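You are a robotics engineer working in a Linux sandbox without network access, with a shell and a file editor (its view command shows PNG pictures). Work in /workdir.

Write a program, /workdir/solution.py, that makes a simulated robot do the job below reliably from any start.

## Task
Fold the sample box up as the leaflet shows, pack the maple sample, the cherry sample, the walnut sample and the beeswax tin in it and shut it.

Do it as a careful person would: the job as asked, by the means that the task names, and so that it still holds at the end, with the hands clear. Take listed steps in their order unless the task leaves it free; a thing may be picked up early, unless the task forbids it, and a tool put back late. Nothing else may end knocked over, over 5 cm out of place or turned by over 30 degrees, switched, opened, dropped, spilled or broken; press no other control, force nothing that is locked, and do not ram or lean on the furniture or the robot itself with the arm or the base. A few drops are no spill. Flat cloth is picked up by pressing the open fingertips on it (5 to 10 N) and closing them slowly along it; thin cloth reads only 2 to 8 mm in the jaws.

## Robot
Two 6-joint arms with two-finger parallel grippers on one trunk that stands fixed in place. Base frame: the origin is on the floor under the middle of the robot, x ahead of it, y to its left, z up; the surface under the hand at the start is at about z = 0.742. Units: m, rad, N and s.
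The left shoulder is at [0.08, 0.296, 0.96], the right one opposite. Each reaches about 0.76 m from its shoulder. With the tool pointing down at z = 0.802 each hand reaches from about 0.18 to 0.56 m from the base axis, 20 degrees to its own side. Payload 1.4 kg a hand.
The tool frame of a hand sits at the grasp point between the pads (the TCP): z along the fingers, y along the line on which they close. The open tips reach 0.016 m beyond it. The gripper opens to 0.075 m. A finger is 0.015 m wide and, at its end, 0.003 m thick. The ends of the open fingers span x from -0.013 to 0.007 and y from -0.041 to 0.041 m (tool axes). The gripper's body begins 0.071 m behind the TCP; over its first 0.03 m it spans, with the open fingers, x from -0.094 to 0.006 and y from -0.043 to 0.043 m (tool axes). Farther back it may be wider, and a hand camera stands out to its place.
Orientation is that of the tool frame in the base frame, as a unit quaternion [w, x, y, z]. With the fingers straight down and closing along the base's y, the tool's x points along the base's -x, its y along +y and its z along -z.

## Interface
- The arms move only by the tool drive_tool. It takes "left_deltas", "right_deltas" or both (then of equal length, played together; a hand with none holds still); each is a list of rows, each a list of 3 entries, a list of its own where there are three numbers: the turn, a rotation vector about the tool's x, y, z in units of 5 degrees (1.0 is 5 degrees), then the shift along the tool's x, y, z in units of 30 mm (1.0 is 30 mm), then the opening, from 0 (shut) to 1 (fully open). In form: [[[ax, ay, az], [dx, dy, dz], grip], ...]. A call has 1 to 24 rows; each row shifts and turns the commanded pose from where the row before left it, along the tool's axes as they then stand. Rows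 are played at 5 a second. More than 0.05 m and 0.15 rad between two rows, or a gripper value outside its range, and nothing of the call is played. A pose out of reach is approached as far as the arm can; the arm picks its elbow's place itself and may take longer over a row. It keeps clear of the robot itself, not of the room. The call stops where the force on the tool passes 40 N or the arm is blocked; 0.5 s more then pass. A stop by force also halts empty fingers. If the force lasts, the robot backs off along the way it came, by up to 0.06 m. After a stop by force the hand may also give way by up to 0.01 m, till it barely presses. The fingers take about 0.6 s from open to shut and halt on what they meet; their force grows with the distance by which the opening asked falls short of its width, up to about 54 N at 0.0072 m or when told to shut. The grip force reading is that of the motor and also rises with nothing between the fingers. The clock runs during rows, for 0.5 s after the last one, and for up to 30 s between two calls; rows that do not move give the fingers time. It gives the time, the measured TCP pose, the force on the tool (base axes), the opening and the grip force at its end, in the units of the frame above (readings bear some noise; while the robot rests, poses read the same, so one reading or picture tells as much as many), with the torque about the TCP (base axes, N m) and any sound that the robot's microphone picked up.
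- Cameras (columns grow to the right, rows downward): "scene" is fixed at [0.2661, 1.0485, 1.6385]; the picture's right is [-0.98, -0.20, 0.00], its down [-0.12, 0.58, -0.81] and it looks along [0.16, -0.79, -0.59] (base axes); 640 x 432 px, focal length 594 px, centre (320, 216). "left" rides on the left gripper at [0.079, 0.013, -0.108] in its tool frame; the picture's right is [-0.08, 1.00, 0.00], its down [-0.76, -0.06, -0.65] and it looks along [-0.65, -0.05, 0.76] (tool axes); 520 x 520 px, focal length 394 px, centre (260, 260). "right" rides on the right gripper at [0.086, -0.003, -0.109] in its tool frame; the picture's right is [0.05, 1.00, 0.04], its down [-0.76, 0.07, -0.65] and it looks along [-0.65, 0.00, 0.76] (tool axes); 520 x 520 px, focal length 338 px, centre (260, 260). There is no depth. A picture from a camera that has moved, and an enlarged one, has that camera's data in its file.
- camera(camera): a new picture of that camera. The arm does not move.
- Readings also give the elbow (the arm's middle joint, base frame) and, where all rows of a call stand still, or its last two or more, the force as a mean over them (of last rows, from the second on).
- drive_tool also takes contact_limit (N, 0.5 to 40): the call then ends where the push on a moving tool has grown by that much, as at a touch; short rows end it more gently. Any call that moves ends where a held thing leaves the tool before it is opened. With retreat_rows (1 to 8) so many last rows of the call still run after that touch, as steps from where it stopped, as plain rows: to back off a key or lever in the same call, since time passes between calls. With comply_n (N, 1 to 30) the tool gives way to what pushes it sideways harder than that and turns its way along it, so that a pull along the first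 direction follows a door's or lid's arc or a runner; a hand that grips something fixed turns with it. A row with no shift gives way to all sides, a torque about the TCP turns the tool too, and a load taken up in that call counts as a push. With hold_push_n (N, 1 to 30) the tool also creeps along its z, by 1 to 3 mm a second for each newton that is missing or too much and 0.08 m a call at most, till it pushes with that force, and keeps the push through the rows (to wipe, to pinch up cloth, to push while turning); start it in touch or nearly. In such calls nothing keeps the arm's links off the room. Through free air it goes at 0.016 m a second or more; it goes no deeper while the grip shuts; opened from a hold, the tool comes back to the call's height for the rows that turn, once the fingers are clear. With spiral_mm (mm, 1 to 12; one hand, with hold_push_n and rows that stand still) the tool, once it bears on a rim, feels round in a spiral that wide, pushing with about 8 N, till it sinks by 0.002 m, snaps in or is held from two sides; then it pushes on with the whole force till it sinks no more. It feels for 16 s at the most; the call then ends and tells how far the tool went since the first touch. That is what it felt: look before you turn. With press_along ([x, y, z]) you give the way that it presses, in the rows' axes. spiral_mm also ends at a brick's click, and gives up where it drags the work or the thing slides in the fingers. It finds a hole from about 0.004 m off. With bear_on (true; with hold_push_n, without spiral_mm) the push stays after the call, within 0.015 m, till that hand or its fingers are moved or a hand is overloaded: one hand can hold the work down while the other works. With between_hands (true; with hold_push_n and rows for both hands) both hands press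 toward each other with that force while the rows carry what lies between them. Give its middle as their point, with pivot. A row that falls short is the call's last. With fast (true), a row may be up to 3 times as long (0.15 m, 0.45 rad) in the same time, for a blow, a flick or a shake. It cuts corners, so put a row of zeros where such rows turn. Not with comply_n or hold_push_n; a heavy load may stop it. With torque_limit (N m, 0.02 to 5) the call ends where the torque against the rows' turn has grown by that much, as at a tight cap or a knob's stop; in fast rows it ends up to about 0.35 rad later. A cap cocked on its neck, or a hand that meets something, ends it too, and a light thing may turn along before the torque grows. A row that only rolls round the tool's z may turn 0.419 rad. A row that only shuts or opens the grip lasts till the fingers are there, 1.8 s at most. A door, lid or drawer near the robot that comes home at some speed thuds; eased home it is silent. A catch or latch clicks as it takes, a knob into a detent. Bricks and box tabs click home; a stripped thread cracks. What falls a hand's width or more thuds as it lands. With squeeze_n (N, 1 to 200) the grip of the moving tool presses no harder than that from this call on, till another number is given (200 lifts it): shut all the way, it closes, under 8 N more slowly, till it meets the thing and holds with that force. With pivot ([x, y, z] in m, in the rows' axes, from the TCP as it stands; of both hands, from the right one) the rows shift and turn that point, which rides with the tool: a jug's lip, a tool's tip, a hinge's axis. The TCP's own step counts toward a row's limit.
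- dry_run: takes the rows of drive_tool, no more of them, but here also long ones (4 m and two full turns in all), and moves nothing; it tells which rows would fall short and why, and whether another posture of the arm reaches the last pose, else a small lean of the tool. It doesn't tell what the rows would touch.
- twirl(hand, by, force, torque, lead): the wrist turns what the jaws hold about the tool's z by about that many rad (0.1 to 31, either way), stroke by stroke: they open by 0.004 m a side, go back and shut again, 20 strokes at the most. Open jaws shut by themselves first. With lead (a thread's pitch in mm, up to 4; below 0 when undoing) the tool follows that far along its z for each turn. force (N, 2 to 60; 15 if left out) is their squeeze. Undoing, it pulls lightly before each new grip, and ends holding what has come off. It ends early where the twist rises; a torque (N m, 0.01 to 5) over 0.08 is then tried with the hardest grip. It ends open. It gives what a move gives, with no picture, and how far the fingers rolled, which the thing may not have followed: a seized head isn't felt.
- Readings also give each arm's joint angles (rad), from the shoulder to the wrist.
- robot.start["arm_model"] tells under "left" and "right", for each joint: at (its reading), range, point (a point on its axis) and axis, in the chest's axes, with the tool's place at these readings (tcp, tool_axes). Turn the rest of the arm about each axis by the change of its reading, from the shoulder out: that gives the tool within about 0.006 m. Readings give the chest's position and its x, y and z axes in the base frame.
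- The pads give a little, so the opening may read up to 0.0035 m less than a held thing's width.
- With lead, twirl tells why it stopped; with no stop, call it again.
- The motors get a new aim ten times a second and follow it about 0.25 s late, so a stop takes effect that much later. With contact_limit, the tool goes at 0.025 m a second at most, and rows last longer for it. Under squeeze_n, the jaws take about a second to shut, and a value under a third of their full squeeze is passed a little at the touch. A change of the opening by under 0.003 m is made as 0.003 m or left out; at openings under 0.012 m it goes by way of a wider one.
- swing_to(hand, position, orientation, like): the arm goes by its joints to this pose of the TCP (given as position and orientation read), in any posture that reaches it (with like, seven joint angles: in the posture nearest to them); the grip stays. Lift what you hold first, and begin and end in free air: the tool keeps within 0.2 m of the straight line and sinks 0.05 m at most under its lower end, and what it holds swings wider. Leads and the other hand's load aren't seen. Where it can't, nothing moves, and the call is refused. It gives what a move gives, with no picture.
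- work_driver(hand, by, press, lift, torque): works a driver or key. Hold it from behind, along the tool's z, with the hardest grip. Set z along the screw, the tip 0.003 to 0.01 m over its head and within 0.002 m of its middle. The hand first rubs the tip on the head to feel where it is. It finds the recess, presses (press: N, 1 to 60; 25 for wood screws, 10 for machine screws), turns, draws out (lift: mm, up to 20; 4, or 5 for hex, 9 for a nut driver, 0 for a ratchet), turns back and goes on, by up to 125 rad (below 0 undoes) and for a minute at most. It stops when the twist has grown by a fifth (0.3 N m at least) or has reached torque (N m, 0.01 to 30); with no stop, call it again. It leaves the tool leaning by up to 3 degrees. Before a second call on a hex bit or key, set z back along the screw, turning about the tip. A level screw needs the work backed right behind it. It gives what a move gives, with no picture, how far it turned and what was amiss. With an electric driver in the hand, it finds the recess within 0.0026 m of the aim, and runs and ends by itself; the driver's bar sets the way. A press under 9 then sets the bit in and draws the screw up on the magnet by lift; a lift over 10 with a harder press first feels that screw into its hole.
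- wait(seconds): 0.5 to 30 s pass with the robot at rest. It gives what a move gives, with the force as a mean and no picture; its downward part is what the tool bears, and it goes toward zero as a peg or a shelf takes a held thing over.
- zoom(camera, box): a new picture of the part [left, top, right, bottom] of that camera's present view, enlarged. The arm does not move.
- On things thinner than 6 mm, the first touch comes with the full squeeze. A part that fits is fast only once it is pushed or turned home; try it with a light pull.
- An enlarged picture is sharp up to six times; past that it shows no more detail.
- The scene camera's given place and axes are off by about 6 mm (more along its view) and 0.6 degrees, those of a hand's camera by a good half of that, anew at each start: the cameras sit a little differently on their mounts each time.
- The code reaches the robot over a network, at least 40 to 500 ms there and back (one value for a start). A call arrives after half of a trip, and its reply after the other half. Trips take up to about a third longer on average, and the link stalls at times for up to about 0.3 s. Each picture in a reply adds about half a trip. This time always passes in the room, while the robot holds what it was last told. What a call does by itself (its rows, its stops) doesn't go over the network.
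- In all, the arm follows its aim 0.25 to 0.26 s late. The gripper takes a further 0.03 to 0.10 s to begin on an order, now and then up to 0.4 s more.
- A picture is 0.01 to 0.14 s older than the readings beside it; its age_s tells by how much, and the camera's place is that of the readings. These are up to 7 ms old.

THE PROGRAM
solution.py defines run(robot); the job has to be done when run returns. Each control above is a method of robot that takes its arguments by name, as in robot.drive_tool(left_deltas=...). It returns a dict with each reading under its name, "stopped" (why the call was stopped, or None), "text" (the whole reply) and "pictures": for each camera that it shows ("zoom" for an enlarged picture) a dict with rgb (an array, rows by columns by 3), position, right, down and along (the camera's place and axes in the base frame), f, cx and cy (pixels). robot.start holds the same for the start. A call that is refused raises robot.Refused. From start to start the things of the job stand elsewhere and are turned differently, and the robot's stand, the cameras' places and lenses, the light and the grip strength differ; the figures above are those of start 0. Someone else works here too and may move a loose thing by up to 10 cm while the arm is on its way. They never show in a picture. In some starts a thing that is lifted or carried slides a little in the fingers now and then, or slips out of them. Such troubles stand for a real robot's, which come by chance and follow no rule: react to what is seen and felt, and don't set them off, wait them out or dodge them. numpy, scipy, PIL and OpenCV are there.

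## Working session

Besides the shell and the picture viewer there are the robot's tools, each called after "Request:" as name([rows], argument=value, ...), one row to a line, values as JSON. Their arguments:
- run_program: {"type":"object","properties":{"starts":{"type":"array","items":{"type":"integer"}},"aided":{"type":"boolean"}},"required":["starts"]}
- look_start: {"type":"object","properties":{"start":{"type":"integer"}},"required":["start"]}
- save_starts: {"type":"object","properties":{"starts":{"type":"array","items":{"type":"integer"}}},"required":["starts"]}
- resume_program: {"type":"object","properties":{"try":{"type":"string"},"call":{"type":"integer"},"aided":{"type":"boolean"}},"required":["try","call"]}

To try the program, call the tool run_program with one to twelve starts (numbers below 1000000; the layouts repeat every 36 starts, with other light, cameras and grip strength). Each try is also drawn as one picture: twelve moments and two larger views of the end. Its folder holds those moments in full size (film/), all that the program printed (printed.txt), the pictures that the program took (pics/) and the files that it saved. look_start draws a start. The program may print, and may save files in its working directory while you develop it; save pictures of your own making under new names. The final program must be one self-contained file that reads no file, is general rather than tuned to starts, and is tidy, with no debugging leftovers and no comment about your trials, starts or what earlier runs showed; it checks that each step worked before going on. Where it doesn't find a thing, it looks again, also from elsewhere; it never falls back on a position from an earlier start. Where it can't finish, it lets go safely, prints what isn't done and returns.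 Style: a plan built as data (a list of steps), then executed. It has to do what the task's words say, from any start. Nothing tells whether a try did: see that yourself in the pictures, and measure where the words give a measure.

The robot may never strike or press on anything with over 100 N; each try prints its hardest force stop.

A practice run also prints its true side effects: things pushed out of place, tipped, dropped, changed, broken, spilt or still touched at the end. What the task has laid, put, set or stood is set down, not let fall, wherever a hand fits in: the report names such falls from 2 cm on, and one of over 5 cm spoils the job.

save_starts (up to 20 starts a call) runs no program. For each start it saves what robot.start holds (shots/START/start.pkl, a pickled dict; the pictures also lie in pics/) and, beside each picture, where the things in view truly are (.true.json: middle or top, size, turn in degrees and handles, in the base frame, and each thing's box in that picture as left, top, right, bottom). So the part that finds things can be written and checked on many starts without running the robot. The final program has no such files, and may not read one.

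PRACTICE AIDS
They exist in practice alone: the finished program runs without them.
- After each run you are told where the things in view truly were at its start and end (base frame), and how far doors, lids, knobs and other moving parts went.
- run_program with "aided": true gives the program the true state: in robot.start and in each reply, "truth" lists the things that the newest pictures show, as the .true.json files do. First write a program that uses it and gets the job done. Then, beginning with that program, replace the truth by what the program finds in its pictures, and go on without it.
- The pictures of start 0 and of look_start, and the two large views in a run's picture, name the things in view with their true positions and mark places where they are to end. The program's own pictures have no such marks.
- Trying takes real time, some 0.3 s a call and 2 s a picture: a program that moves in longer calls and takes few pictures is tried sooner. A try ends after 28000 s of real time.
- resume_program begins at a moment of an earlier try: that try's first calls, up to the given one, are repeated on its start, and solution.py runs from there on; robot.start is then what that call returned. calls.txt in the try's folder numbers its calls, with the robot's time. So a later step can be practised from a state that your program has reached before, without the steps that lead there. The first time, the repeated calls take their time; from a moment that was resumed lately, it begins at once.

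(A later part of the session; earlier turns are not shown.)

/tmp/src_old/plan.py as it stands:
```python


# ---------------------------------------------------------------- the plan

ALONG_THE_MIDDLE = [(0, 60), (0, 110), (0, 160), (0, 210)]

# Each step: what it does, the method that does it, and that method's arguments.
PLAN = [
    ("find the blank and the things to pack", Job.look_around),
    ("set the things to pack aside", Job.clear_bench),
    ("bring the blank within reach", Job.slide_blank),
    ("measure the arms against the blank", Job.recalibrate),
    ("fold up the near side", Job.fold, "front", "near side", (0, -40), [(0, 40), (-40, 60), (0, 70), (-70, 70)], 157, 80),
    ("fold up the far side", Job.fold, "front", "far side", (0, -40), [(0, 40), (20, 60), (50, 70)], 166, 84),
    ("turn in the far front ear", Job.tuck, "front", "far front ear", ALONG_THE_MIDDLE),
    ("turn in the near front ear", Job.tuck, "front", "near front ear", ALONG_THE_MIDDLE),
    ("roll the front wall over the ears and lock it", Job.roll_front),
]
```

```bash
cd /workdir && cat src/space.py src/carton.py
```

```text
# ---------------------------------------------------------------- free space

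def hand_balls(gap, camera):
    """Balls (x, y, z, radius in the tool frame) that cover a hand and its camera."""
    half = gap / 2
    finger = [(-0.001, 0.0015, 0.012, 0.005), (-0.004, 0.002, 0.002, 0.009), (-0.008, 0.004, -0.014, 0.014),
              (-0.019, 0.004, -0.017, 0.012), (-0.008, 0.008, -0.034, 0.015), (-0.034, 0.008, -0.038, 0.016),
              (-0.008, 0.013, -0.062, 0.019), (-0.033, 0.013, -0.060, 0.018), (-0.058, 0.013, -0.063, 0.018),
              (-0.082, 0.013, -0.070, 0.018)]
    balls = [(x, side * (half + y), z, r) for x, y, z, r in finger for side in (1, -1)]
    balls += [(x, y, -0.085, 0.026) for x in (-0.013, -0.044, -0.075) for y in (-0.026, 0.026)]
    balls += [(-0.044, 0, -0.115, 0.036), (-0.044, 0, -0.15, 0.036), (-0.044, 0, -0.185, 0.04), (-0.085, 0, -0.11, 0.02)]
    rod = vec(-0.02, 0, -0.125)
    balls += [(*(rod + (camera - rod) * share), 0.011) for share in (0.2, 0.4, 0.6, 0.8)]
    return np.array(balls + [(*(camera + vec(0.008, 0, -0.01)), 0.021)])


def arm_balls(arm, q, gap):
    """Balls (base frame) that cover an arm from the shoulder to the fingertips."""
    T, points, axes = arm.frames(q)
    hand = np.vstack([hand_balls(gap, arm.mount[:3, 3]), arm.held])
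    hand[:, :3] = apply(T, hand[:, :3])
    forearm = points[2] + rot(-axes[2] * 1.33) @ unit(points[3] - points[2]) * 0.06
    links = [(*(a + (b - a) * share), radius) for a, b, count, radius in
             ((points[1], points[2], 6, 0.046), (forearm, points[3], 7, 0.041), (points[3], points[4], 3, 0.042))
             for share in np.linspace(0, 1, count)]
    return np.vstack([hand, links[1:]])


class Block:
    """An obstacle: a cuboid given by its pose and its extent in that frame."""

    def __init__(self, place, low, high):
        self.into = inverse(place)
        self.middle, self.half = (vec(*high) + low) / 2, (vec(*high) - low) / 2

    def clearance(self, balls):
        beyond = np.abs(apply(self.into, balls[:, :3]) - self.middle) - self.half
        return np.min(np.linalg.norm(np.maximum(beyond, 0), axis=1) + np.minimum(beyond.max(axis=1), 0) - balls[:, 3])


class Balls:
    """An obstacle made of balls."""

    def __init__(self, balls):
        self.balls = balls

    def clearance(self, balls):
        return np.min(cdist(balls[:, :3], self.balls[:, :3]) - balls[:, 3:] - self.balls[:, 3])


def floor(level):
    """The obstacle that fills everything ahead of the robot up to a level."""
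    return Block(np.eye(4), (0.1, -2, 0), (2, 2, level))


TRUNK = [Block(np.eye(4), (-0.2, -0.42, 0.83), (0.13, 0.42, 0.895)),
         Block(np.eye(4), (-0.12, -0.06, 0.0), (0.03, 0.06, 1.6))]


def find_way(arm, goal, gap, obstacles, wish=0.025):
    """Motor angles to pass through from the arm's aim to a goal, clear of the obstacles; None if there's no way."""
    def room(q):
        balls = arm_balls(arm, q, gap)
        return min(obstacle.clearance(balls) for obstacle in obstacles)

    start = arm.aim
    ends = [(q, min(wish, room(q) - 0.002)) for q in (start, goal)]

    def free(q):
        return room(q) > min([wish] + [least + 0.04 * np.abs(q - end).max() for end, least in ends])

    def straight(a, b):
        shares = np.linspace(0, 1, 2 + int(np.abs(b - a) @ vec(1, 1, 1, 0.6, 0.5, 0.35) / 0.05))[1:]
        return all(free(a + (b - a) * share) for share in random.permutation(shares))

    random = np.random.default_rng(0)
    if straight(start, goal):
        return [goal]
    trees = [[(start, None)], [(goal, None)]]
    for attempt in range(1500):
        tree, other = trees[attempt % 2], trees[1 - attempt % 2]
        spread = min(1.0, 0.2 + attempt / 150) * vec(0.5, 0.6, 0.6, 0.7, 0.6, 0.7)
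        aim = start + (goal - start) * random.uniform() + random.normal(size=6) * spread - vec(0, 0.2, 0, 0, 0, 0)
        near = min(tree, key=lambda node: np.abs(node[0] - aim).sum())
        q = near[0] + (aim - near[0]) * random.choice([0.25, 0.5, 1.0])
        q = np.clip(q, arm.chain.low + SAFE_FROM_LOW, arm.chain.high - SAFE_FROM_HIGH)
        if not straight(near[0], q):
            continue
        tree.append((q, near))
        for link in (other[0], min(other, key=lambda node: np.abs(node[0] - q).sum())):
            if straight(q, link[0]):
                halves = []
                for node in (tree[-1], link)[::1 - 2 * (attempt % 2)]:
                    halves.append([])
                    while node:
                        halves[-1].append(node[0])
                        node = node[1]
                stops, way = halves[0][::-1] + halves[1], []
                while len(stops) > 1:
                    stops = stops[next(k for k in range(len(stops) - 1, 0, -1) if k == 1 or straight(stops[0], stops[k])):]
                    way.append(stops[0])
                return way
    return None


SAFE_FROM_LOW = vec(0.1, 0.3, 0.35, 0.1, 0.3, 0.05)
SAFE_FROM_HIGH = vec(0.1, 0.1, 0.3, 0.06, 0.3, 0.05)


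# ---------------------------------------------------------------- the box

def both_halves(*corners):
    return [(-u, v) for u, v in corners[::-1]] + list(corners)


# The blank in mm; u across, v toward the lid. Name: (parent, point on the crease, way out from it, outline).
MIDDLE_PANELS = {
    "base": (None, (0, 0), (0, 1), both_halves((96.5, -81.5), (96.5, 81.5))),
    "front wall": ("base", (0, -81.5), (0, -1), both_halves((98, -132.5), (98, -81.5))),
    "wall top": ("front wall", (0, -132.5), (0, -1), both_halves((93.5, -139.5), (93.5, -132.5))),
    "inner wall": ("wall top", (0, -139.5), (0, -1), both_halves((91, -187.3), (93.5, -139.5))),
    "back wall": ("base", (0, 81.5), (0, 1), both_halves((96.7, 81.5), (96.7, 132.5))),
    "lid": ("back wall", (0, 132.5), (0, 1), both_halves((92, 132.5), (92, 285.5))),
    "flap": ("lid", (0, 285.5), (0, 1), both_halves((87.5, 285.5), (76, 328)))}
PAIRED_PANELS = {
    "side": ("base", (96.5, 0), (1, 0), [(96.5, -78), (147.5, -78), (147.5, 78), (96.5, 78)]),
    "front ear": ("side", (96.5, -78), (0, -1), [(99.5, -78), (99.5, -137), (135.5, -137), (145.5, -117), (145.5, -78)]),
    "back ear": ("side", (96.5, 78), (0, 1), [(99.5, 78), (99.5, 137), (135.5, 137), (145.5, 117), (145.5, 78)]),
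    "wing": ("lid", (92, 209), (1, 0),
             [(92, 138.5), (103, 142), (115, 151.5), (126, 167), (135, 186), (135, 262), (92, 278.7)])}


class Panel:
    """A stiff piece of the blank, in the flat blank's frame."""

    def __init__(self, parent, crease, out, outline, mirror=1):
        self.parent = parent
        self.crease, self.out = vec(mirror * crease[0], crease[1], 0) / 1000, vec(mirror * out[0], out[1], 0)
        self.axis = np.cross(self.out, EZ)
        self.corners = np.array([(mirror * u, v, 0) for u, v in outline]) / 1000
        self.length = np.max((self.corners - self.crease) @ self.out)
        normals, levels, marks, ways = [EZ, -EZ], [CARD / 2] * 2, [], []
        for a, b in zip(self.corners, np.roll(self.corners, -1, axis=0)):
            normal = unit(np.cross(b - a, EZ))
            normals.append(normal * np.sign(normal @ (a - self.corners.mean(axis=0))))
            levels.append(normals[-1] @ a)
            count = int(np.linalg.norm(b - a) / 0.0065)
            for share in (np.arange(count) + 0.5) / count:
                marks += [a + (b - a) * share + face * CARD / 2 * EZ for face in (1, -1)]
                ways += [unit(b - a)] * 2
        self.normals, self.levels, self.marks, self.ways = map(np.array, (normals, levels, marks, ways))


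class Carton:
    """The box: where its base lies and how far each crease is bent, in degrees."""

    def __init__(self, place):
        self.place = place
        self.near = 1 if place[0, 0] < 0 else -1
        self.panels = {name: Panel(*shape) for name, shape in MIDDLE_PANELS.items()}
        for word, mirror in (("near", self.near), ("far", -self.near)):
            for name, (parent, *shape) in PAIRED_PANELS.items():
                self.panels[f"{word} {name}"] = Panel(f"{word} side" if parent == "side" else parent, *shape, mirror)
        self.angles = dict.fromkeys(self.panels, 0.0)
        self.locked = set()

    def way(self, nearer, lidward, up):
        return self.place[:3, :3] @ vec(self.near * nearer, lidward, up)

    def at(self, nearer, lidward, up):
        """A point given in mm from the middle of the base."""
        return self.place[:3, 3] + self.way(nearer, lidward, up) / 1000

    def measure(self, point):
        """The reverse of at."""
        return apply(inverse(self.place), point) * (1000 * self.near, 1000, 1000)

    def frames(self, changes=None):
        angles, frames = {**self.angles, **(changes or {})}, {None: self.place}
        for name, panel in self.panels.items():
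            frames[name] = frames[panel.parent] @ about(panel.crease, turn(panel.axis, angles[name]))
        return frames

    def carried_by(self, name):
        names = [name]
        for other, panel in self.panels.items():
            if panel.parent in names:
                names.append(other)
        return names

    def solids(self):
        frames = self.frames()
        return [apply(frames[name], panel.corners) for name, panel in self.panels.items()]

    def corners(self):
        return np.vstack(self.solids())

    def blocks(self, changes=None, but=()):
        frames = self.frames(changes)
        return [Block(frames[name], panel.corners.min(axis=0) - CARD / 2 * EZ, panel.corners.max(axis=0) + CARD / 2 * EZ)
                for name, panel in self.panels.items() if name not in but]

    def trace(self, frames, eye, rays):
        """For each ray, the depth at which it meets the card, and what it meets: 2 a face, 1 a cut edge, 0 nothing."""
        depth, kind = np.full(len(rays), 9.0), np.zeros(len(rays), int)
        for name, panel in self.panels.items():
            slope = rays @ frames[name][:3, :3] @ panel.normals.T + 1e-12
            reach = (panel.levels - panel.normals @ apply(inverse(frames[name]), eye)) / slope
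            entries = np.where(slope < 0, reach, -9.0)
            entry = entries.max(axis=1)
            hit = (entry > 0) & (entry < np.where(slope > 0, reach, 9.0).min(axis=1)) & (entry < depth)
            depth[hit], kind[hit] = entry[hit], 1 + (entries[hit].argmax(axis=1) < 2)
        return depth, kind

    def edges(self, view, frames, names):
        """The visible marks on these panels' edges: panel, point, pixel, ways along and across, brighter side."""
        owners = np.concatenate([[name] * len(self.panels[name].marks) for name in names])
        points = np.vstack([apply(frames[name], self.panels[name].marks) for name in names])
        ways = np.vstack([self.panels[name].ways @ frames[name][:3, :3].T for name in names])
        pixels, depth = view.pixels(points), apply(inverse(view.place), points)[:, 2]
        along = view.pixels(points + 0.001 * ways) - pixels
        keep = view.shows(pixels) & (depth > 0.03) & (np.linalg.norm(along, axis=1) * depth > 3e-4 * view.f)
        owners, points, pixels, depth, along = (part[keep] for part in (owners, points, pixels, depth, along))
        across = along[:, ::-1] * (1, -1) / np.linalg.norm(along, axis=1, keepdims=True)
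        (depth_a, kind_a), (depth_b, kind_b) = (
            self.trace(frames, view.place[:3, 3], view.rays(pixels + side * across)) for side in (-0.7, 0.7))
        keep = (np.minimum(depth_a, depth_b) > depth - 0.004) & ((kind_a != kind_b) | (np.abs(depth_a - depth_b) > 0.012))
        return [part[keep] for part in (owners, points, pixels, along, across, np.sign(kind_a - kind_b))]

    def contrast(self, view, edges, offsets):
        """How much each mark looks like its edge at these offsets (pixels) across it."""
        _, _, pixels, along, across, sign = edges
        steps = np.concatenate([offsets - 1, offsets + 1])
        line = pixels[:, None] + across[:, None] * steps[:, None]
        before, after = np.split(sum(sample(view.brown, line + along[:, None] * run) for run in range(-3, 4)) / 7, 2, axis=1)
        change = (before - after) / (before + after + 20)
        return np.where(sign[:, None] == 0, np.abs(change), change * sign[:, None])

    def search(self, views, name, candidates, panels):
        """Sets a crease to the angle at which the pictures bear out these panels' edges best."""
        scores = -0.002 * np.abs(candidates - self.angles[name])
        for k, angle in enumerate(candidates):
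            for view in views:
                edges = self.edges(view, self.frames({name: angle}), panels)
                if len(edges[0]):
                    contrast = self.contrast(view, edges, np.arange(-2.0, 2.1)).max(axis=1)
                    scores[k] += np.sum(np.clip(contrast, 0, 0.11) - 0.065)
        self.angles[name] = float(candidates[np.argmax(np.convolve(np.pad(scores, 1, "edge"), [0.5, 1, 0.5], "valid"))])

    def shift(self, views, names, reach):
        """Moves the model over the table to where the pictures' card-coloured parts are."""
        frames, middle = self.frames(), self.at(0, 40, 0)
        step = max(0.003, reach / 15)
        steps = step * np.arange(-round(reach / step), round(reach / step) + 1)
        angles = 333 * steps
        moves = np.array([(x, y, 0) for x in steps for y in steps])
        scores = -0.1 * np.abs(angles)[:, None] - 40 * np.linalg.norm(moves, axis=1)
        for view in views:
            _, points, pixels, _, across, _ = self.edges(view, frames, names)
            inward = across * 2 * step * view.f / apply(inverse(view.place), points)[:, 2:]
            ahead, behind = (self.trace(frames, view.place[:3, 3], view.rays(pixels + k * inward))[1] > 0 for k in (1, -1))
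            inward, points = (inward * np.where(ahead, 1, -1)[:, None])[ahead != behind], points[ahead != behind]
            card = np.clip(view.warmth, -0.04, 0.14)
            for k, angle in enumerate(angles if len(points) else ()):
                pixels = view.pixels(apply(about(middle, turn(EZ, angle)), points) + moves[:, None])
                fit = sum(sample(card, pixels + run * inward) - sample(card, pixels - run * inward) for run in (0.4, 1))
                scores[k] += np.sum(np.where(view.shows(pixels), fit, 0.2), axis=1)
        k, move = np.unravel_index(scores.argmax(), scores.shape)
        self.place = pose(None, moves[move]) @ about(middle, turn(EZ, angles[k])) @ self.place

    def track(self, views, unsure, reach):
        """Finds the box again; unsure gives the span of angles in which to look for the creases that were worked."""
        sure = [name for name in self.panels if not any(name in self.carried_by(other) for other in unsure)]
        self.shift(views, sure, reach)
        if reach > 0.05:
            self.shift(views, sure, 0.021)
        self.refine(views, sure, (), (0.008, 0.005, 0.003, 0.002))
        for k, (name, (low, high)) in enumerate(unsure.items()):
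            later = [moved for other in list(unsure)[k + 1:] for moved in self.carried_by(other)]
            self.search(views, name, np.arange(low, high + 1, 1.5), [moved for moved in self.carried_by(name) if moved not in later])
        return self.refine(views, list(self.panels), unsure, (0.004, 0.003, 0.002, 0.0015))

    def refine(self, views, names, unsure, searches):
        """Fits place and angles to the edges. Tells for each panel how many marks fit and how many were looked for."""
        creases = list(self.panels)[1:]
        loose = [4 if name in unsure else 0.001 if name in self.locked else 0.3 if max(abs(self.angles[name]), self.angles[self.panels[name].parent]) < 1 else 0.8
                 for name in creases]
        spread = np.concatenate([[0.01, 0.01, 0.05], np.radians(loose)] + [
            np.repeat((0.004, 0.003) if view.camera == "scene" else (0.001, 0.005), 3) for view in views])
        total = np.zeros(len(spread))
        for search in searches:
            frames, rows, gaps, tally = self.frames(), [np.diag(1 / spread)], [-total / spread], {}
            for k, view in enumerate(views):
                edges = owners, points, pixels, _, across, _ = self.edges(view, frames, names)
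                if not len(owners):
                    continue
                scale = view.f / apply(inverse(view.place), points)[:, 2]
                window = np.maximum(search * scale, 2.0)
                offsets = np.arange(-np.ceil(window.max()), np.ceil(window.max()) + 0.1, 0.25)
                contrast = self.contrast(view, edges, offsets) * np.maximum(1 - 0.5 * (offsets / window[:, None]) ** 4, 0)
                gap, noise = offsets[contrast.argmax(axis=1)], np.maximum(0.0006 * scale, 0.7)
                weight = np.clip(contrast.max(axis=1) / 0.06 - 0.5, 0, 1) / (1 + (2 * gap / window) ** 2) / noise
                motions = [EX + 0 * points, EY + 0 * points, np.cross(EZ, points - self.place[:3, 3])]
                for name in creases:
                    panel, T = self.panels[name], frames[name]
                    motions.append(np.cross(T[:3, :3] @ panel.axis, points - apply(T, panel.crease))
                                   * np.isin(owners, self.carried_by(name))[:, None])
                for other in range(len(views)):
                    motions += [-(other == k) * (axis + 0 * points) for axis in np.eye(3)]
                    motions += [-(other == k) * np.cross(axis, points - view.place[:3, 3]) for axis in np.eye(3)]
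                slopes = np.sum((view.pixels(points + 1e-5 * np.array(motions)) - pixels) * across, axis=2).T * 1e5
                rows.append(slopes * weight[:, None])
                gaps.append(gap * weight)
                fits = (contrast.max(axis=1) > 0.05) & (np.abs(gap) < 1.7 * noise)
                for name in self.panels:
                    tally[name] = tally.get(name, 0) + vec(fits[owners == name].sum(), np.sum(owners == name))
            step = np.linalg.lstsq(np.vstack(rows), np.concatenate(gaps), rcond=None)[0]
            total += step
            self.place = pose(rot(EZ * step[2]) @ self.place[:3, :3], self.place[:3, 3] + (*step[:2], 0))
            for name, change in zip(creases, step[3:]):
                self.angles[name] += np.degrees(change)
            for view, change in zip(views, step[3 + len(creases):].reshape(-1, 6)):
                view.place = pose(rot(change[3:]) @ view.place[:3, :3], view.place[:3, 3] + change[:3])
        return {name: tally.get(name, vec(0, 0)) for name in self.panels}
```

```bash
cd /workdir && cat src/job.py src/plan.py src/dev.py
```

```text
# ---------------------------------------------------------------- moving and looking

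TIP = vec(-0.001, 0, 0.0165)
USUAL_POSTURE = vec(0.5, 0.5, 1.4, 1, 1.57, 0)
PARKED = vec(-0.3, -0.7, 2.2, 1.2, 1.57, 0)
OVERVIEW = [vec(1.2, -0.4, 1.8, 1.3, 2.1, -1.8), vec(0.8, -0.4, 1.4, 1.3, 1.4, -1.7), vec(0.4, 0.1, 1.0, 1.3, 1.9, -1.9),
            vec(0.3, -0.1, 1.4, 1.4, 2.2, -1.9), vec(-0.2, -0.5, 1.9, 1.3, 2.2, -1.7)]


def tip_at(R, point, tip=TIP):
    return pose(R, point - R @ tip)


def raised(T, height):
    return pose(None, height * EZ) @ T


class Option:
    """A way for a hand to do something: what speaks against it, the poses that it passes, and any detail."""

    def __init__(self, cost, poses, detail=None):
        self.cost, self.poses, self.detail = cost, poses, detail
        self.postures = self.balls = None

    def __lt__(self, other):
        return self.cost < other.cost


class Bench:
    """What is known of the workplace, and how the arms get about in it."""

    def __init__(self, robot):
        self.rig = Rig(robot)
        self.table = 0.742
        self.tabletop = Block(np.eye(4), (0.6, -0.5, 0), (1, 0.4, 1.1))
        self.carton = None
        self.items, self.packed, self.carried = {}, {}, None
        self.clasping = set()

    def low_things(self, but=()):
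        """The table and what lies on it, but for some panels or items."""
        return ([floor(self.table)] + (self.carton.blocks(but=but) if self.carton else [])
                + [item.block() for name, item in self.items.items() if name not in (*but, *self.packed, self.carried)])

    def travel(self, hand, q, extra=()):
        arm = self.rig.arms[hand]
        self.rig.anchor(hand)
        if np.abs(arm.aim - q).max() < 1e-3:
            return
        obstacles = TRUNK + [self.tabletop] + self.low_things() + [Balls(self.rig.balls(other_hand(hand)))] + list(extra)
        way = find_way(arm, q, self.rig.gap(hand), obstacles)
        if way is None:
            raise Failure(f"the {hand} arm finds no free way")
        self.rig.swing(hand, way)

    def park(self, hand):
        self.let_go(hand)
        self.travel(hand, PARKED)

    def postures(self, hand, poses):
        """Motor angles for a series of poses; None if one is out of reach."""
        arm, found = self.rig.arms[hand], [USUAL_POSTURE]
        for T in poses:
            if np.linalg.norm(apply(T, (-0.044, 0, -0.166)) - arm.chain.points[0] - 0.04 * EZ) > 0.62:
                return None
            q, miss = arm.solve(T, found[-1])
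            if miss > 5e-4:
                return None
            found.append(q)
        return found[1:]

    def feasible(self, hand, options, gap=0.0, but=(), avoid=(), fingers=6, still=99, press=0):
        """Yields the options that are in reach and leave room, the best first, with their postures and the space they take."""
        arm, ready = self.rig.arms[hand], []
        high, low = TRUNK + [self.tabletop], self.low_things(but)
        for option in sorted(options):
            while ready and ready[0].cost <= option.cost:
                yield heapq.heappop(ready)
            option.postures, spaces, room = self.postures(hand, option.poses), [], 1.0
            for k, q in enumerate(option.postures or ()):
                spaces.append(arm_balls(arm, q, gap))
                room = min(room, np.min((q - arm.chain.low) / SAFE_FROM_LOW), np.min((arm.chain.high - q) / SAFE_FROM_HIGH),
                           *((thing.clearance(spaces[k]) - 0.008) / 0.025 for thing in high),
                           *((thing.clearance(spaces[k]) - 0.012) / 0.04 for thing in avoid),
                           *(thing.clearance(spaces[k][fingers:]) / 0.012 for thing in (low if k < still else low[:1])))
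            if spaces and room > 0 and press:
                spaces.append(arm_balls(arm, arm.beyond(option.postures[1], Goal(option.poses[1], -press * EZ, TIP).load), gap))
                room = min(room, *((thing.clearance(spaces[-1]) - 0.008) / 0.025 for thing in [*TRUNK, *avoid]))
            if spaces and room > 0:
                option.cost += 40 * (1 - room) + 70 * max(0, 1.1 - min(q[2] for q in option.postures))
                option.balls = np.vstack(spaces)
                option.room = room #D
                heapq.heappush(ready, option)
        yield from sorted(ready)

    def choose(self, hand, options, *limits, **more):
        for option in self.feasible(hand, options, *limits, **more):
            tell(self, hand, option) #D
            return option
        raise Failure(f"the {hand} hand has no room")

    def team(self, workers, holders):
        """The best pair of a working and a holding hand's options that keep clear of each other."""
        workers, best = list(itertools.islice(workers, 30)), (np.inf, None)
        for holder in holders if workers else ():
            if holder.cost + workers[0].cost >= best[0]:
                break
            for worker in workers:
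                room = min(1, (Balls(worker.balls).clearance(holder.balls) - 0.008) / 0.025)
                if room > 0:
                    best = min(best, (holder.cost + worker.cost + 40 * (1 - room), (worker, holder)))
        if best[1] is None:
            raise Failure("the hands have no room to work together")
        tell(self, 'work', best[1][0]); tell(self, 'hold', best[1][1], 'apart %.0f total %.0f' % (1000 * Balls(best[1][0].balls).clearance(best[1][1].balls), best[0])) #D
        return best[1]

    def leanings(self, hand, point, most=50):
        """(Cost, orientation) of a hand that points down at a place."""
        home = unit((self.rig.arms[hand].chain.points[0] - point) * (1, 1, 0))
        for lean in range(0, most + 1, 10):
            for aside in (0, -30, 30, -60, 60, -90, 90) if lean else (0,):
                tilt = turn(np.cross(EZ, turn(EZ, aside) @ home), lean)
                for roll in (0, -45, 45, -90, 90):
                    yield lean ** 2 / 30 + abs(aside) / 30 + abs(roll) / 30, tilt @ tool_axes(-EZ, turn(EZ, roll) @ home)

    def approach(self, hand, option, gap):
        """Takes a hand to the first pose of an option; the other one makes way if it must."""
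        self.set_gap(hand, gap)
        if Balls(option.balls).clearance(self.rig.balls(other_hand(hand))) < 0.03:
            self.park(other_hand(hand))
        self.travel(hand, option.postures[0])

    def hold(self, hand, spots, workers, force=25):
        """Presses the box to the table at one of the spots (cost, nearer, lidward). Gives the other hand's option that suits it."""
        options = [Option(cost + more, [tip_at(R, self.carton.at(*spot, up)) for up in (30, 1.5, 70)])
                   for cost, *spot in spots for more, R in self.leanings(hand, self.carton.at(*spot, 0), 40)]
        worker, holder = self.team(workers, self.feasible(hand, options, press=force))
        self.approach(hand, holder, 0)
        T = holder.poses[1]
        self.rig.move({hand: [Goal(raised(T, -0.001)), Goal(T, -force * EZ, TIP)]}, speed=0.06)
        return worker

    def clasps(self, wall, spots):
        """(Cost, pose) of a hand that has a wall between its jaws at one of the spots."""
        along = self.carton.place[:3, :3] @ self.carton.panels[wall].axis
        for (cost, *spot), side, lean in itertools.product(spots, (1, -1), range(-40, 41, 10)):
            yield cost + lean ** 2 / 40, tip_at(turn(np.cross(EZ, along), lean) @ tool_axes(-EZ, side * along), self.carton.at(*spot, 28))

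    def clasp(self, hand, option, force=8):
        """Takes a wall between the jaws and holds the box down by it."""
        self.approach(hand, option, 0.034)
        T = option.poses[1]
        self.rig.move({hand: [Goal(T), Goal(T, opening=0), Goal(T, rows=5), Goal(T, -force * EZ, TIP)]}, speed=0.06, squeeze_n=25)
        self.clasping.add(hand)

    def hold_by(self, hand, wall, spots, workers):
        """Holds the box by a wall at one of the spots. Gives the other hand's option that suits it."""
        options = [Option(cost, [raised(T, 0.055), T]) for cost, T in self.clasps(wall, spots)]
        worker, holder = self.team(workers, self.feasible(hand, options, 0.03, but=self.carton.carried_by(wall), press=8))
        self.clasp(hand, holder)
        return worker

    def let_go(self, hand, height=0.06):
        """Lifts a hand that presses on the box or clasps it."""
        if hand in self.clasping:
            T = self.rig.tool(hand)
            self.rig.move({hand: [Goal(T, opening=0.034), Goal(T, rows=4), Goal(raised(T, height))]}, squeeze_n=200)
            self.clasping.remove(hand)
        elif self.rig.arms[hand].load.any():
            T = self.rig.aim(hand)
            self.rig.move({hand: [Goal(T), Goal(raised(T, 0.01), rows=2), Goal(raised(T, height))]})

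    def free_hands(self):
        for hand in HANDS:
            self.let_go(hand)

    def settle(self, hand, goal, within=0.0012):
        """Brings a hand that has come to rest near a goal closer to it."""
        for _ in range(3):
            lag = goal.pose[:3, 3] - self.rig.tool(hand)[:3, 3]
            if np.linalg.norm(lag) < within:
                break
            further = copy.copy(goal)
            further.pose = pose(None, np.clip(0.8 * lag, -0.006, 0.006)) @ self.rig.aim(hand)
            self.rig.move({hand: further})

    def set_gap(self, hand, gap):
        if abs(self.rig.arms[hand].grip * 0.075 - gap) > 1e-4:
            self.rig.move({hand: Goal(self.rig.aim(hand), opening=gap)}, rest=2, squeeze_n=200)

    def viewpoint(self, hand, point, toward):
        """Takes a hand to where its camera looks down on a point, from about the given side."""
        arm, options = self.rig.arms[hand], []
        sight = arm.mount[:3, :3] @ unit((0, -0.17, 1))
        for aside in range(-150, 181, 30):
            for lean in (-20, 0, 20):
                for sideways in (0, -20, 20):
                    R = tool_axes(-EZ, turn(EZ, aside) @ toward) @ turn(EY, -lean) @ turn(EX, sideways)
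                    for distance in (0.33, 0.39):
                        T = tip_at(R, point, arm.mount[:3, 3] + distance * sight)
                        options.append(Option(abs(aside) / 4 + (lean + 20) / 5 + abs(sideways) / 10 + 30 * distance, [T]))
        avoid = [Balls(self.rig.balls(other_hand(hand))), floor(self.table + 0.02)]
        self.travel(hand, self.choose(hand, options, self.rig.gap(hand), fingers=0, avoid=avoid).postures[0])

    def watch(self, hand, unsure=None, reach=0.015):
        """Finds the box and its creases anew, with one hand's camera and the scene camera."""
        self.rig.anchor(hand)
        corners = self.carton.corners()
        views = [self.rig.look(hand), self.rig.look_scene(np.vstack([corners, corners + 0.05 * EZ]))]
        before = copy.deepcopy(self.carton), [v.place.copy() for v in views] #D
        tally = self.carton.track(views, unsure or {}, reach)
        report(self, views, before, unsure, reach, tally) #D
        fitting, sought = sum(tally.values())
        if fitting < max(40, 0.45 * sought):
            raise Failure("the box isn't seen where it should be")
        return tally


# ---------------------------------------------------------------- the plan

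def spots(nearers, lidwards, best, per_cm=2.5):
    """Places on the box (cost, mm nearer, mm lidward), dearer with their distance from the best one."""
    return [(per_cm * np.hypot(u - best[0], v - best[1]) / 10, u, v) for u in nearers for v in lidwards]


ON_BASE = spots((-35, 0, 35), (15, 40, 60), (0, 0))
ON_LID = spots((-35, 0, 35), (155, 175, 200), (0, 210))
ALONG_MIDDLE = spots((0,), (50, 110, 160, 210), (0, 50), 0.4)
ALONG_SIDE = spots((0,), (-68, -45, -20), (0, 0), 1.5)
ALONG_WING = spots((0,), (235, 252), (0, 225), 1.5)
ALONG_FLAP = spots((-40, 0, 40), (300,), (0, 300), 1.5)

# Each step: what it does, the method that does it, and that method's arguments.
PLAN = [
    ("find the blank and the things to pack", Job.look_around),
    ("set the things to pack aside", Job.clear_bench),
    ("bring the blank within reach", Job.slide_blank),
    ("measure the arms against the blank", Job.recalibrate),
    ("fold up the near side", Job.fold, "front", "near side", ALONG_SIDE, ON_BASE, 157, 80),
    ("fold up the far side", Job.fold, "front", "far side", ALONG_SIDE, ON_BASE, 166, 84),
    ("turn in the far front ear", Job.tuck, "front", "far front ear", ALONG_MIDDLE),
    ("turn in the near front ear", Job.tuck, "front", "near front ear", ALONG_MIDDLE),
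    ("roll the front wall over the ears and lock it", Job.roll_front, ON_BASE),
    ("turn in the far back ear", Job.tuck, "lid", "far back ear", spots((96.5,), (-45, -20), (96.5, 0), 0.5), "near side"),
    ("turn in the near back ear", Job.tuck, "lid", "near back ear", spots((-96.5,), (-45, -20), (-96.5, 0), 0.5), "far side"),
    ("fold in the near wing", Job.fold, "lid", "near wing", ALONG_WING, ON_LID, 177, 88),
    ("fold in the far wing", Job.fold, "lid", "far wing", ALONG_WING, ON_LID, 177, 88),
    ("fold in the flap", Job.fold, "lid", "flap", ALONG_FLAP, ON_LID, 135, 62),
]


import copy, pickle, time, os, traceback
np.set_printoptions(precision=1,suppress=True,linewidth=200)
class Spy:
    """Logs every call."""
    def __init__(s,robot):
        s.robot=robot; s.start=robot.start; s.Refused=robot.Refused; s.log=[]; s.n=0; s.tag=''; s.last=robot.start; s.truth={}; s.job=None
    def __getattr__(s,name):
        f=getattr(s.robot,name)
        def call(**kw):
            s.n+=1
            r=f(**kw)
            if 'clock' in r:
                if r.get('truth'): s.truth={t['name'].replace('sample box ',''):t for t in r['truth']}
                s.last=r; s.log.append(dict(kind='move',box=angles(s),n=s.n,tag=s.tag,grip={h:a.grip for h,a in s.job.rig.arms.items()} if s.job else None,load={h:a.load for h,a in s.job.rig.arms.items()} if s.job else None,sent={h:a.sent.copy() for h,a in s.job.rig.arms.items()} if s.job else None,aim={h:a.aim.copy() for h,a in s.job.rig.arms.items()} if s.job else None,r={k:v for k,v in r.items() if k not in('pictures','truth')}))
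                extra=[l for l in r['text'].split('\n') if not l.startswith(('left_','right_','clock','chest','left joints','right joints','stops so far'))]
                if extra: print('   [%d]'%s.n,' | '.join(extra)[:300])
            for k,p in (r.get('pictures') or {}).items():
                if r.get('truth'): s.truth={t['name'].replace('sample box ',''):t for t in r['truth']}
                s.log.append(dict(kind='pic',n=s.n,cam=kw.get('camera',k),tag=s.tag,pic=p,truth=s.truth,r={k:v for k,v in s.last.items() if k not in('pictures','truth')}))
            return r
        return call
def angles(spy):
    T=spy.truth; b=T.get('sample box')
    return ' '.join('%s=%g'%(''.join(w[0] for w in n.split()) if n!='lid' else 'lid',t['now']) for n,t in sorted(T.items()) if 'now' in t and abs(t['now'])>1.5)+(' box %s %s tilt %s'%(b['centre'],b['yaw'],b['tilt']) if b else '')
def checkpoint(job,name):
    spy=job.rig.robot; job.rig.robot=None
    pickle.dump((job,spy.n,spy.start),open('ck_%s.pkl'%name,'wb')); job.rig.robot=spy
    print('CHECKPOINT',name,'call',spy.n,'clock',spy.last['clock'])
def restore(spy,path,later=None):
    import glob
    job,n,start=pickle.load(open(glob.glob('/workdir/runs/'+path.replace('/','*/ck_')+'.pkl')[0],'rb'))
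    job.rig.robot=spy; job.rig.reply=spy.start if 'clock' in spy.start else job.rig.reply; spy.last=job.rig.reply; spy.start=start; spy.n=n; spy.job=job
    for k,v in Job(type('R',(),dict(start=start))).__dict__.items(): job.__dict__.setdefault(k,v)
    for a in job.rig.arms.values(): a.__dict__.setdefault('adrift',False)
    if later:
        r,n=later.split(':'); spy.n=int(n); e=[e for e in pickle.load(open(glob.glob('/workdir/runs/'+r+'*/log.pkl')[0],'rb'))['log'] if e['kind']=='move' and e['n']<=int(n)][-1]
        job.rig.reply=spy.last=e['r']
        for h,a in job.rig.arms.items(): a.sent=e['sent'][h]; a.aim=e['aim'][h]; a.grip=e.get('grip',{}).get(h,min(1,e['r'][h+'_finger_gap']/.075)); a.load=e.get('load',{}).get(h,np.zeros(6))
    return job
def run(robot):
    spy=Spy(robot)
    try: main(spy)
    except Exception: traceback.print_exc(file=_sys.stdout)
    finally:
        pickle.dump(dict(start=spy.start,log=spy.log),open('log.pkl','wb'))
        print(' '*2400)


def tname(c,n):
    n=n.replace('near','right' if c.near>0 else 'left').replace('far','left' if c.near>0 else 'right')
    return n.replace('wing','lid wing').replace('flap','lid flap')
def short(n): return ''.join(w[0] for w in n.split()) if ' ' in n and 'wing' not in n else n.replace('ear ','').replace('ar ','')
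def report(job,views,before,unsure,reach,tally):
    spy=job.rig.robot; c=job.carton; T={}
    for e in [e for e in spy.log if e['kind']=='pic'][-len(views):]: T.update(e['truth'])
    spy.log.append(dict(kind='watch',n=spy.n,before=before,after=copy.deepcopy(c),places=[v.place for v in views],hidden=[np.packbits(v.hidden) for v in views],unsure=unsure,reach=reach,truth=T))
    out=[]
    for n,a in c.angles.items():
        t=T.get(tname(c,n),{}).get('now')
        if n in (unsure or {}) or (t is not None and abs(t-a)>3): out.append('%s=%.0f(%s)[%d/%d]'%(short(n),a,t,*tally[n]))
    d=difference(before[0].place,c.place); b=T.get('sample box')
    print('  [%d] watch'%spy.n,' '.join(out),'fit %d/%d'%tuple(sum(tally.values())),'moved',(d[:2]*1000).round(),'%.1f'%np.degrees(d[5]),*(('err',((c.place[:3,3]-b['centre'])*1000).round(),'tilt',b['tilt']) if b else ()))
def peek(job,cam='scene',tag=''):
    spy=job.rig.robot; spy.tag=tag
    if cam=='scene': c=job.carton.corners(); job.rig.look_scene(np.vstack([c,c+0.05*EZ]))
    else: spy.camera(camera=cam)
    spy.tag=''; print(f'  [{spy.n}] {tag}:',angles(spy))
def mm(job,p): return (apply(inverse(job.carton.place),p)*1000*(job.carton.near,1,1)).round(1)
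def dirn(job,f): return (job.carton.place[:3,:3].T@f*(job.carton.near,1,1)).round(1)
def s1(job,h,tip=None,tag=''):
    rig=job.rig; tip=TIP if tip is None else tip
    print('   ',tag,h[0],'aim',mm(job,apply(rig.aim(h),tip)),'is',mm(job,apply(rig.tool(h),tip)),'F',dirn(job,rig.reply[h+'_force']),'push',dirn(job,rig.push(h,tip)),'g%.1f'%(rig.gap(h)*1000))
def true_angle(job,n): return job.rig.robot.truth.get(tname(job.carton,n),{}).get('now')
def steps(job,first,last=None):
    for k,(words,action,*args) in list(enumerate(PLAN))[first:last]:
        t=time.time(); print('STEP',k,words); action(job,*args); checkpoint(job,'s%d'%k); print('   (%.0f s)'%(time.time()-t),angles(job.rig.robot))
def tell(job,what,o,more=''):
    T=o.poses[min(1,len(o.poses)-1)]; f=lambda v:'('+' '.join('%.0f'%x for x in v)+')'
    if job.carton: print('   %s cost %.0f room %.2f at %s lean %.0f z %s q %s q3>%.0f %s'%(what,o.cost,o.room,f(mm(job,apply(T,TIP))),np.degrees(np.arccos(min(1,-T[2,2]))),f(dirn(job,T[:3,2]*100)[:2]),f(np.degrees(o.postures[0])),np.degrees(min(q[2] for q in o.postures)),more))
```

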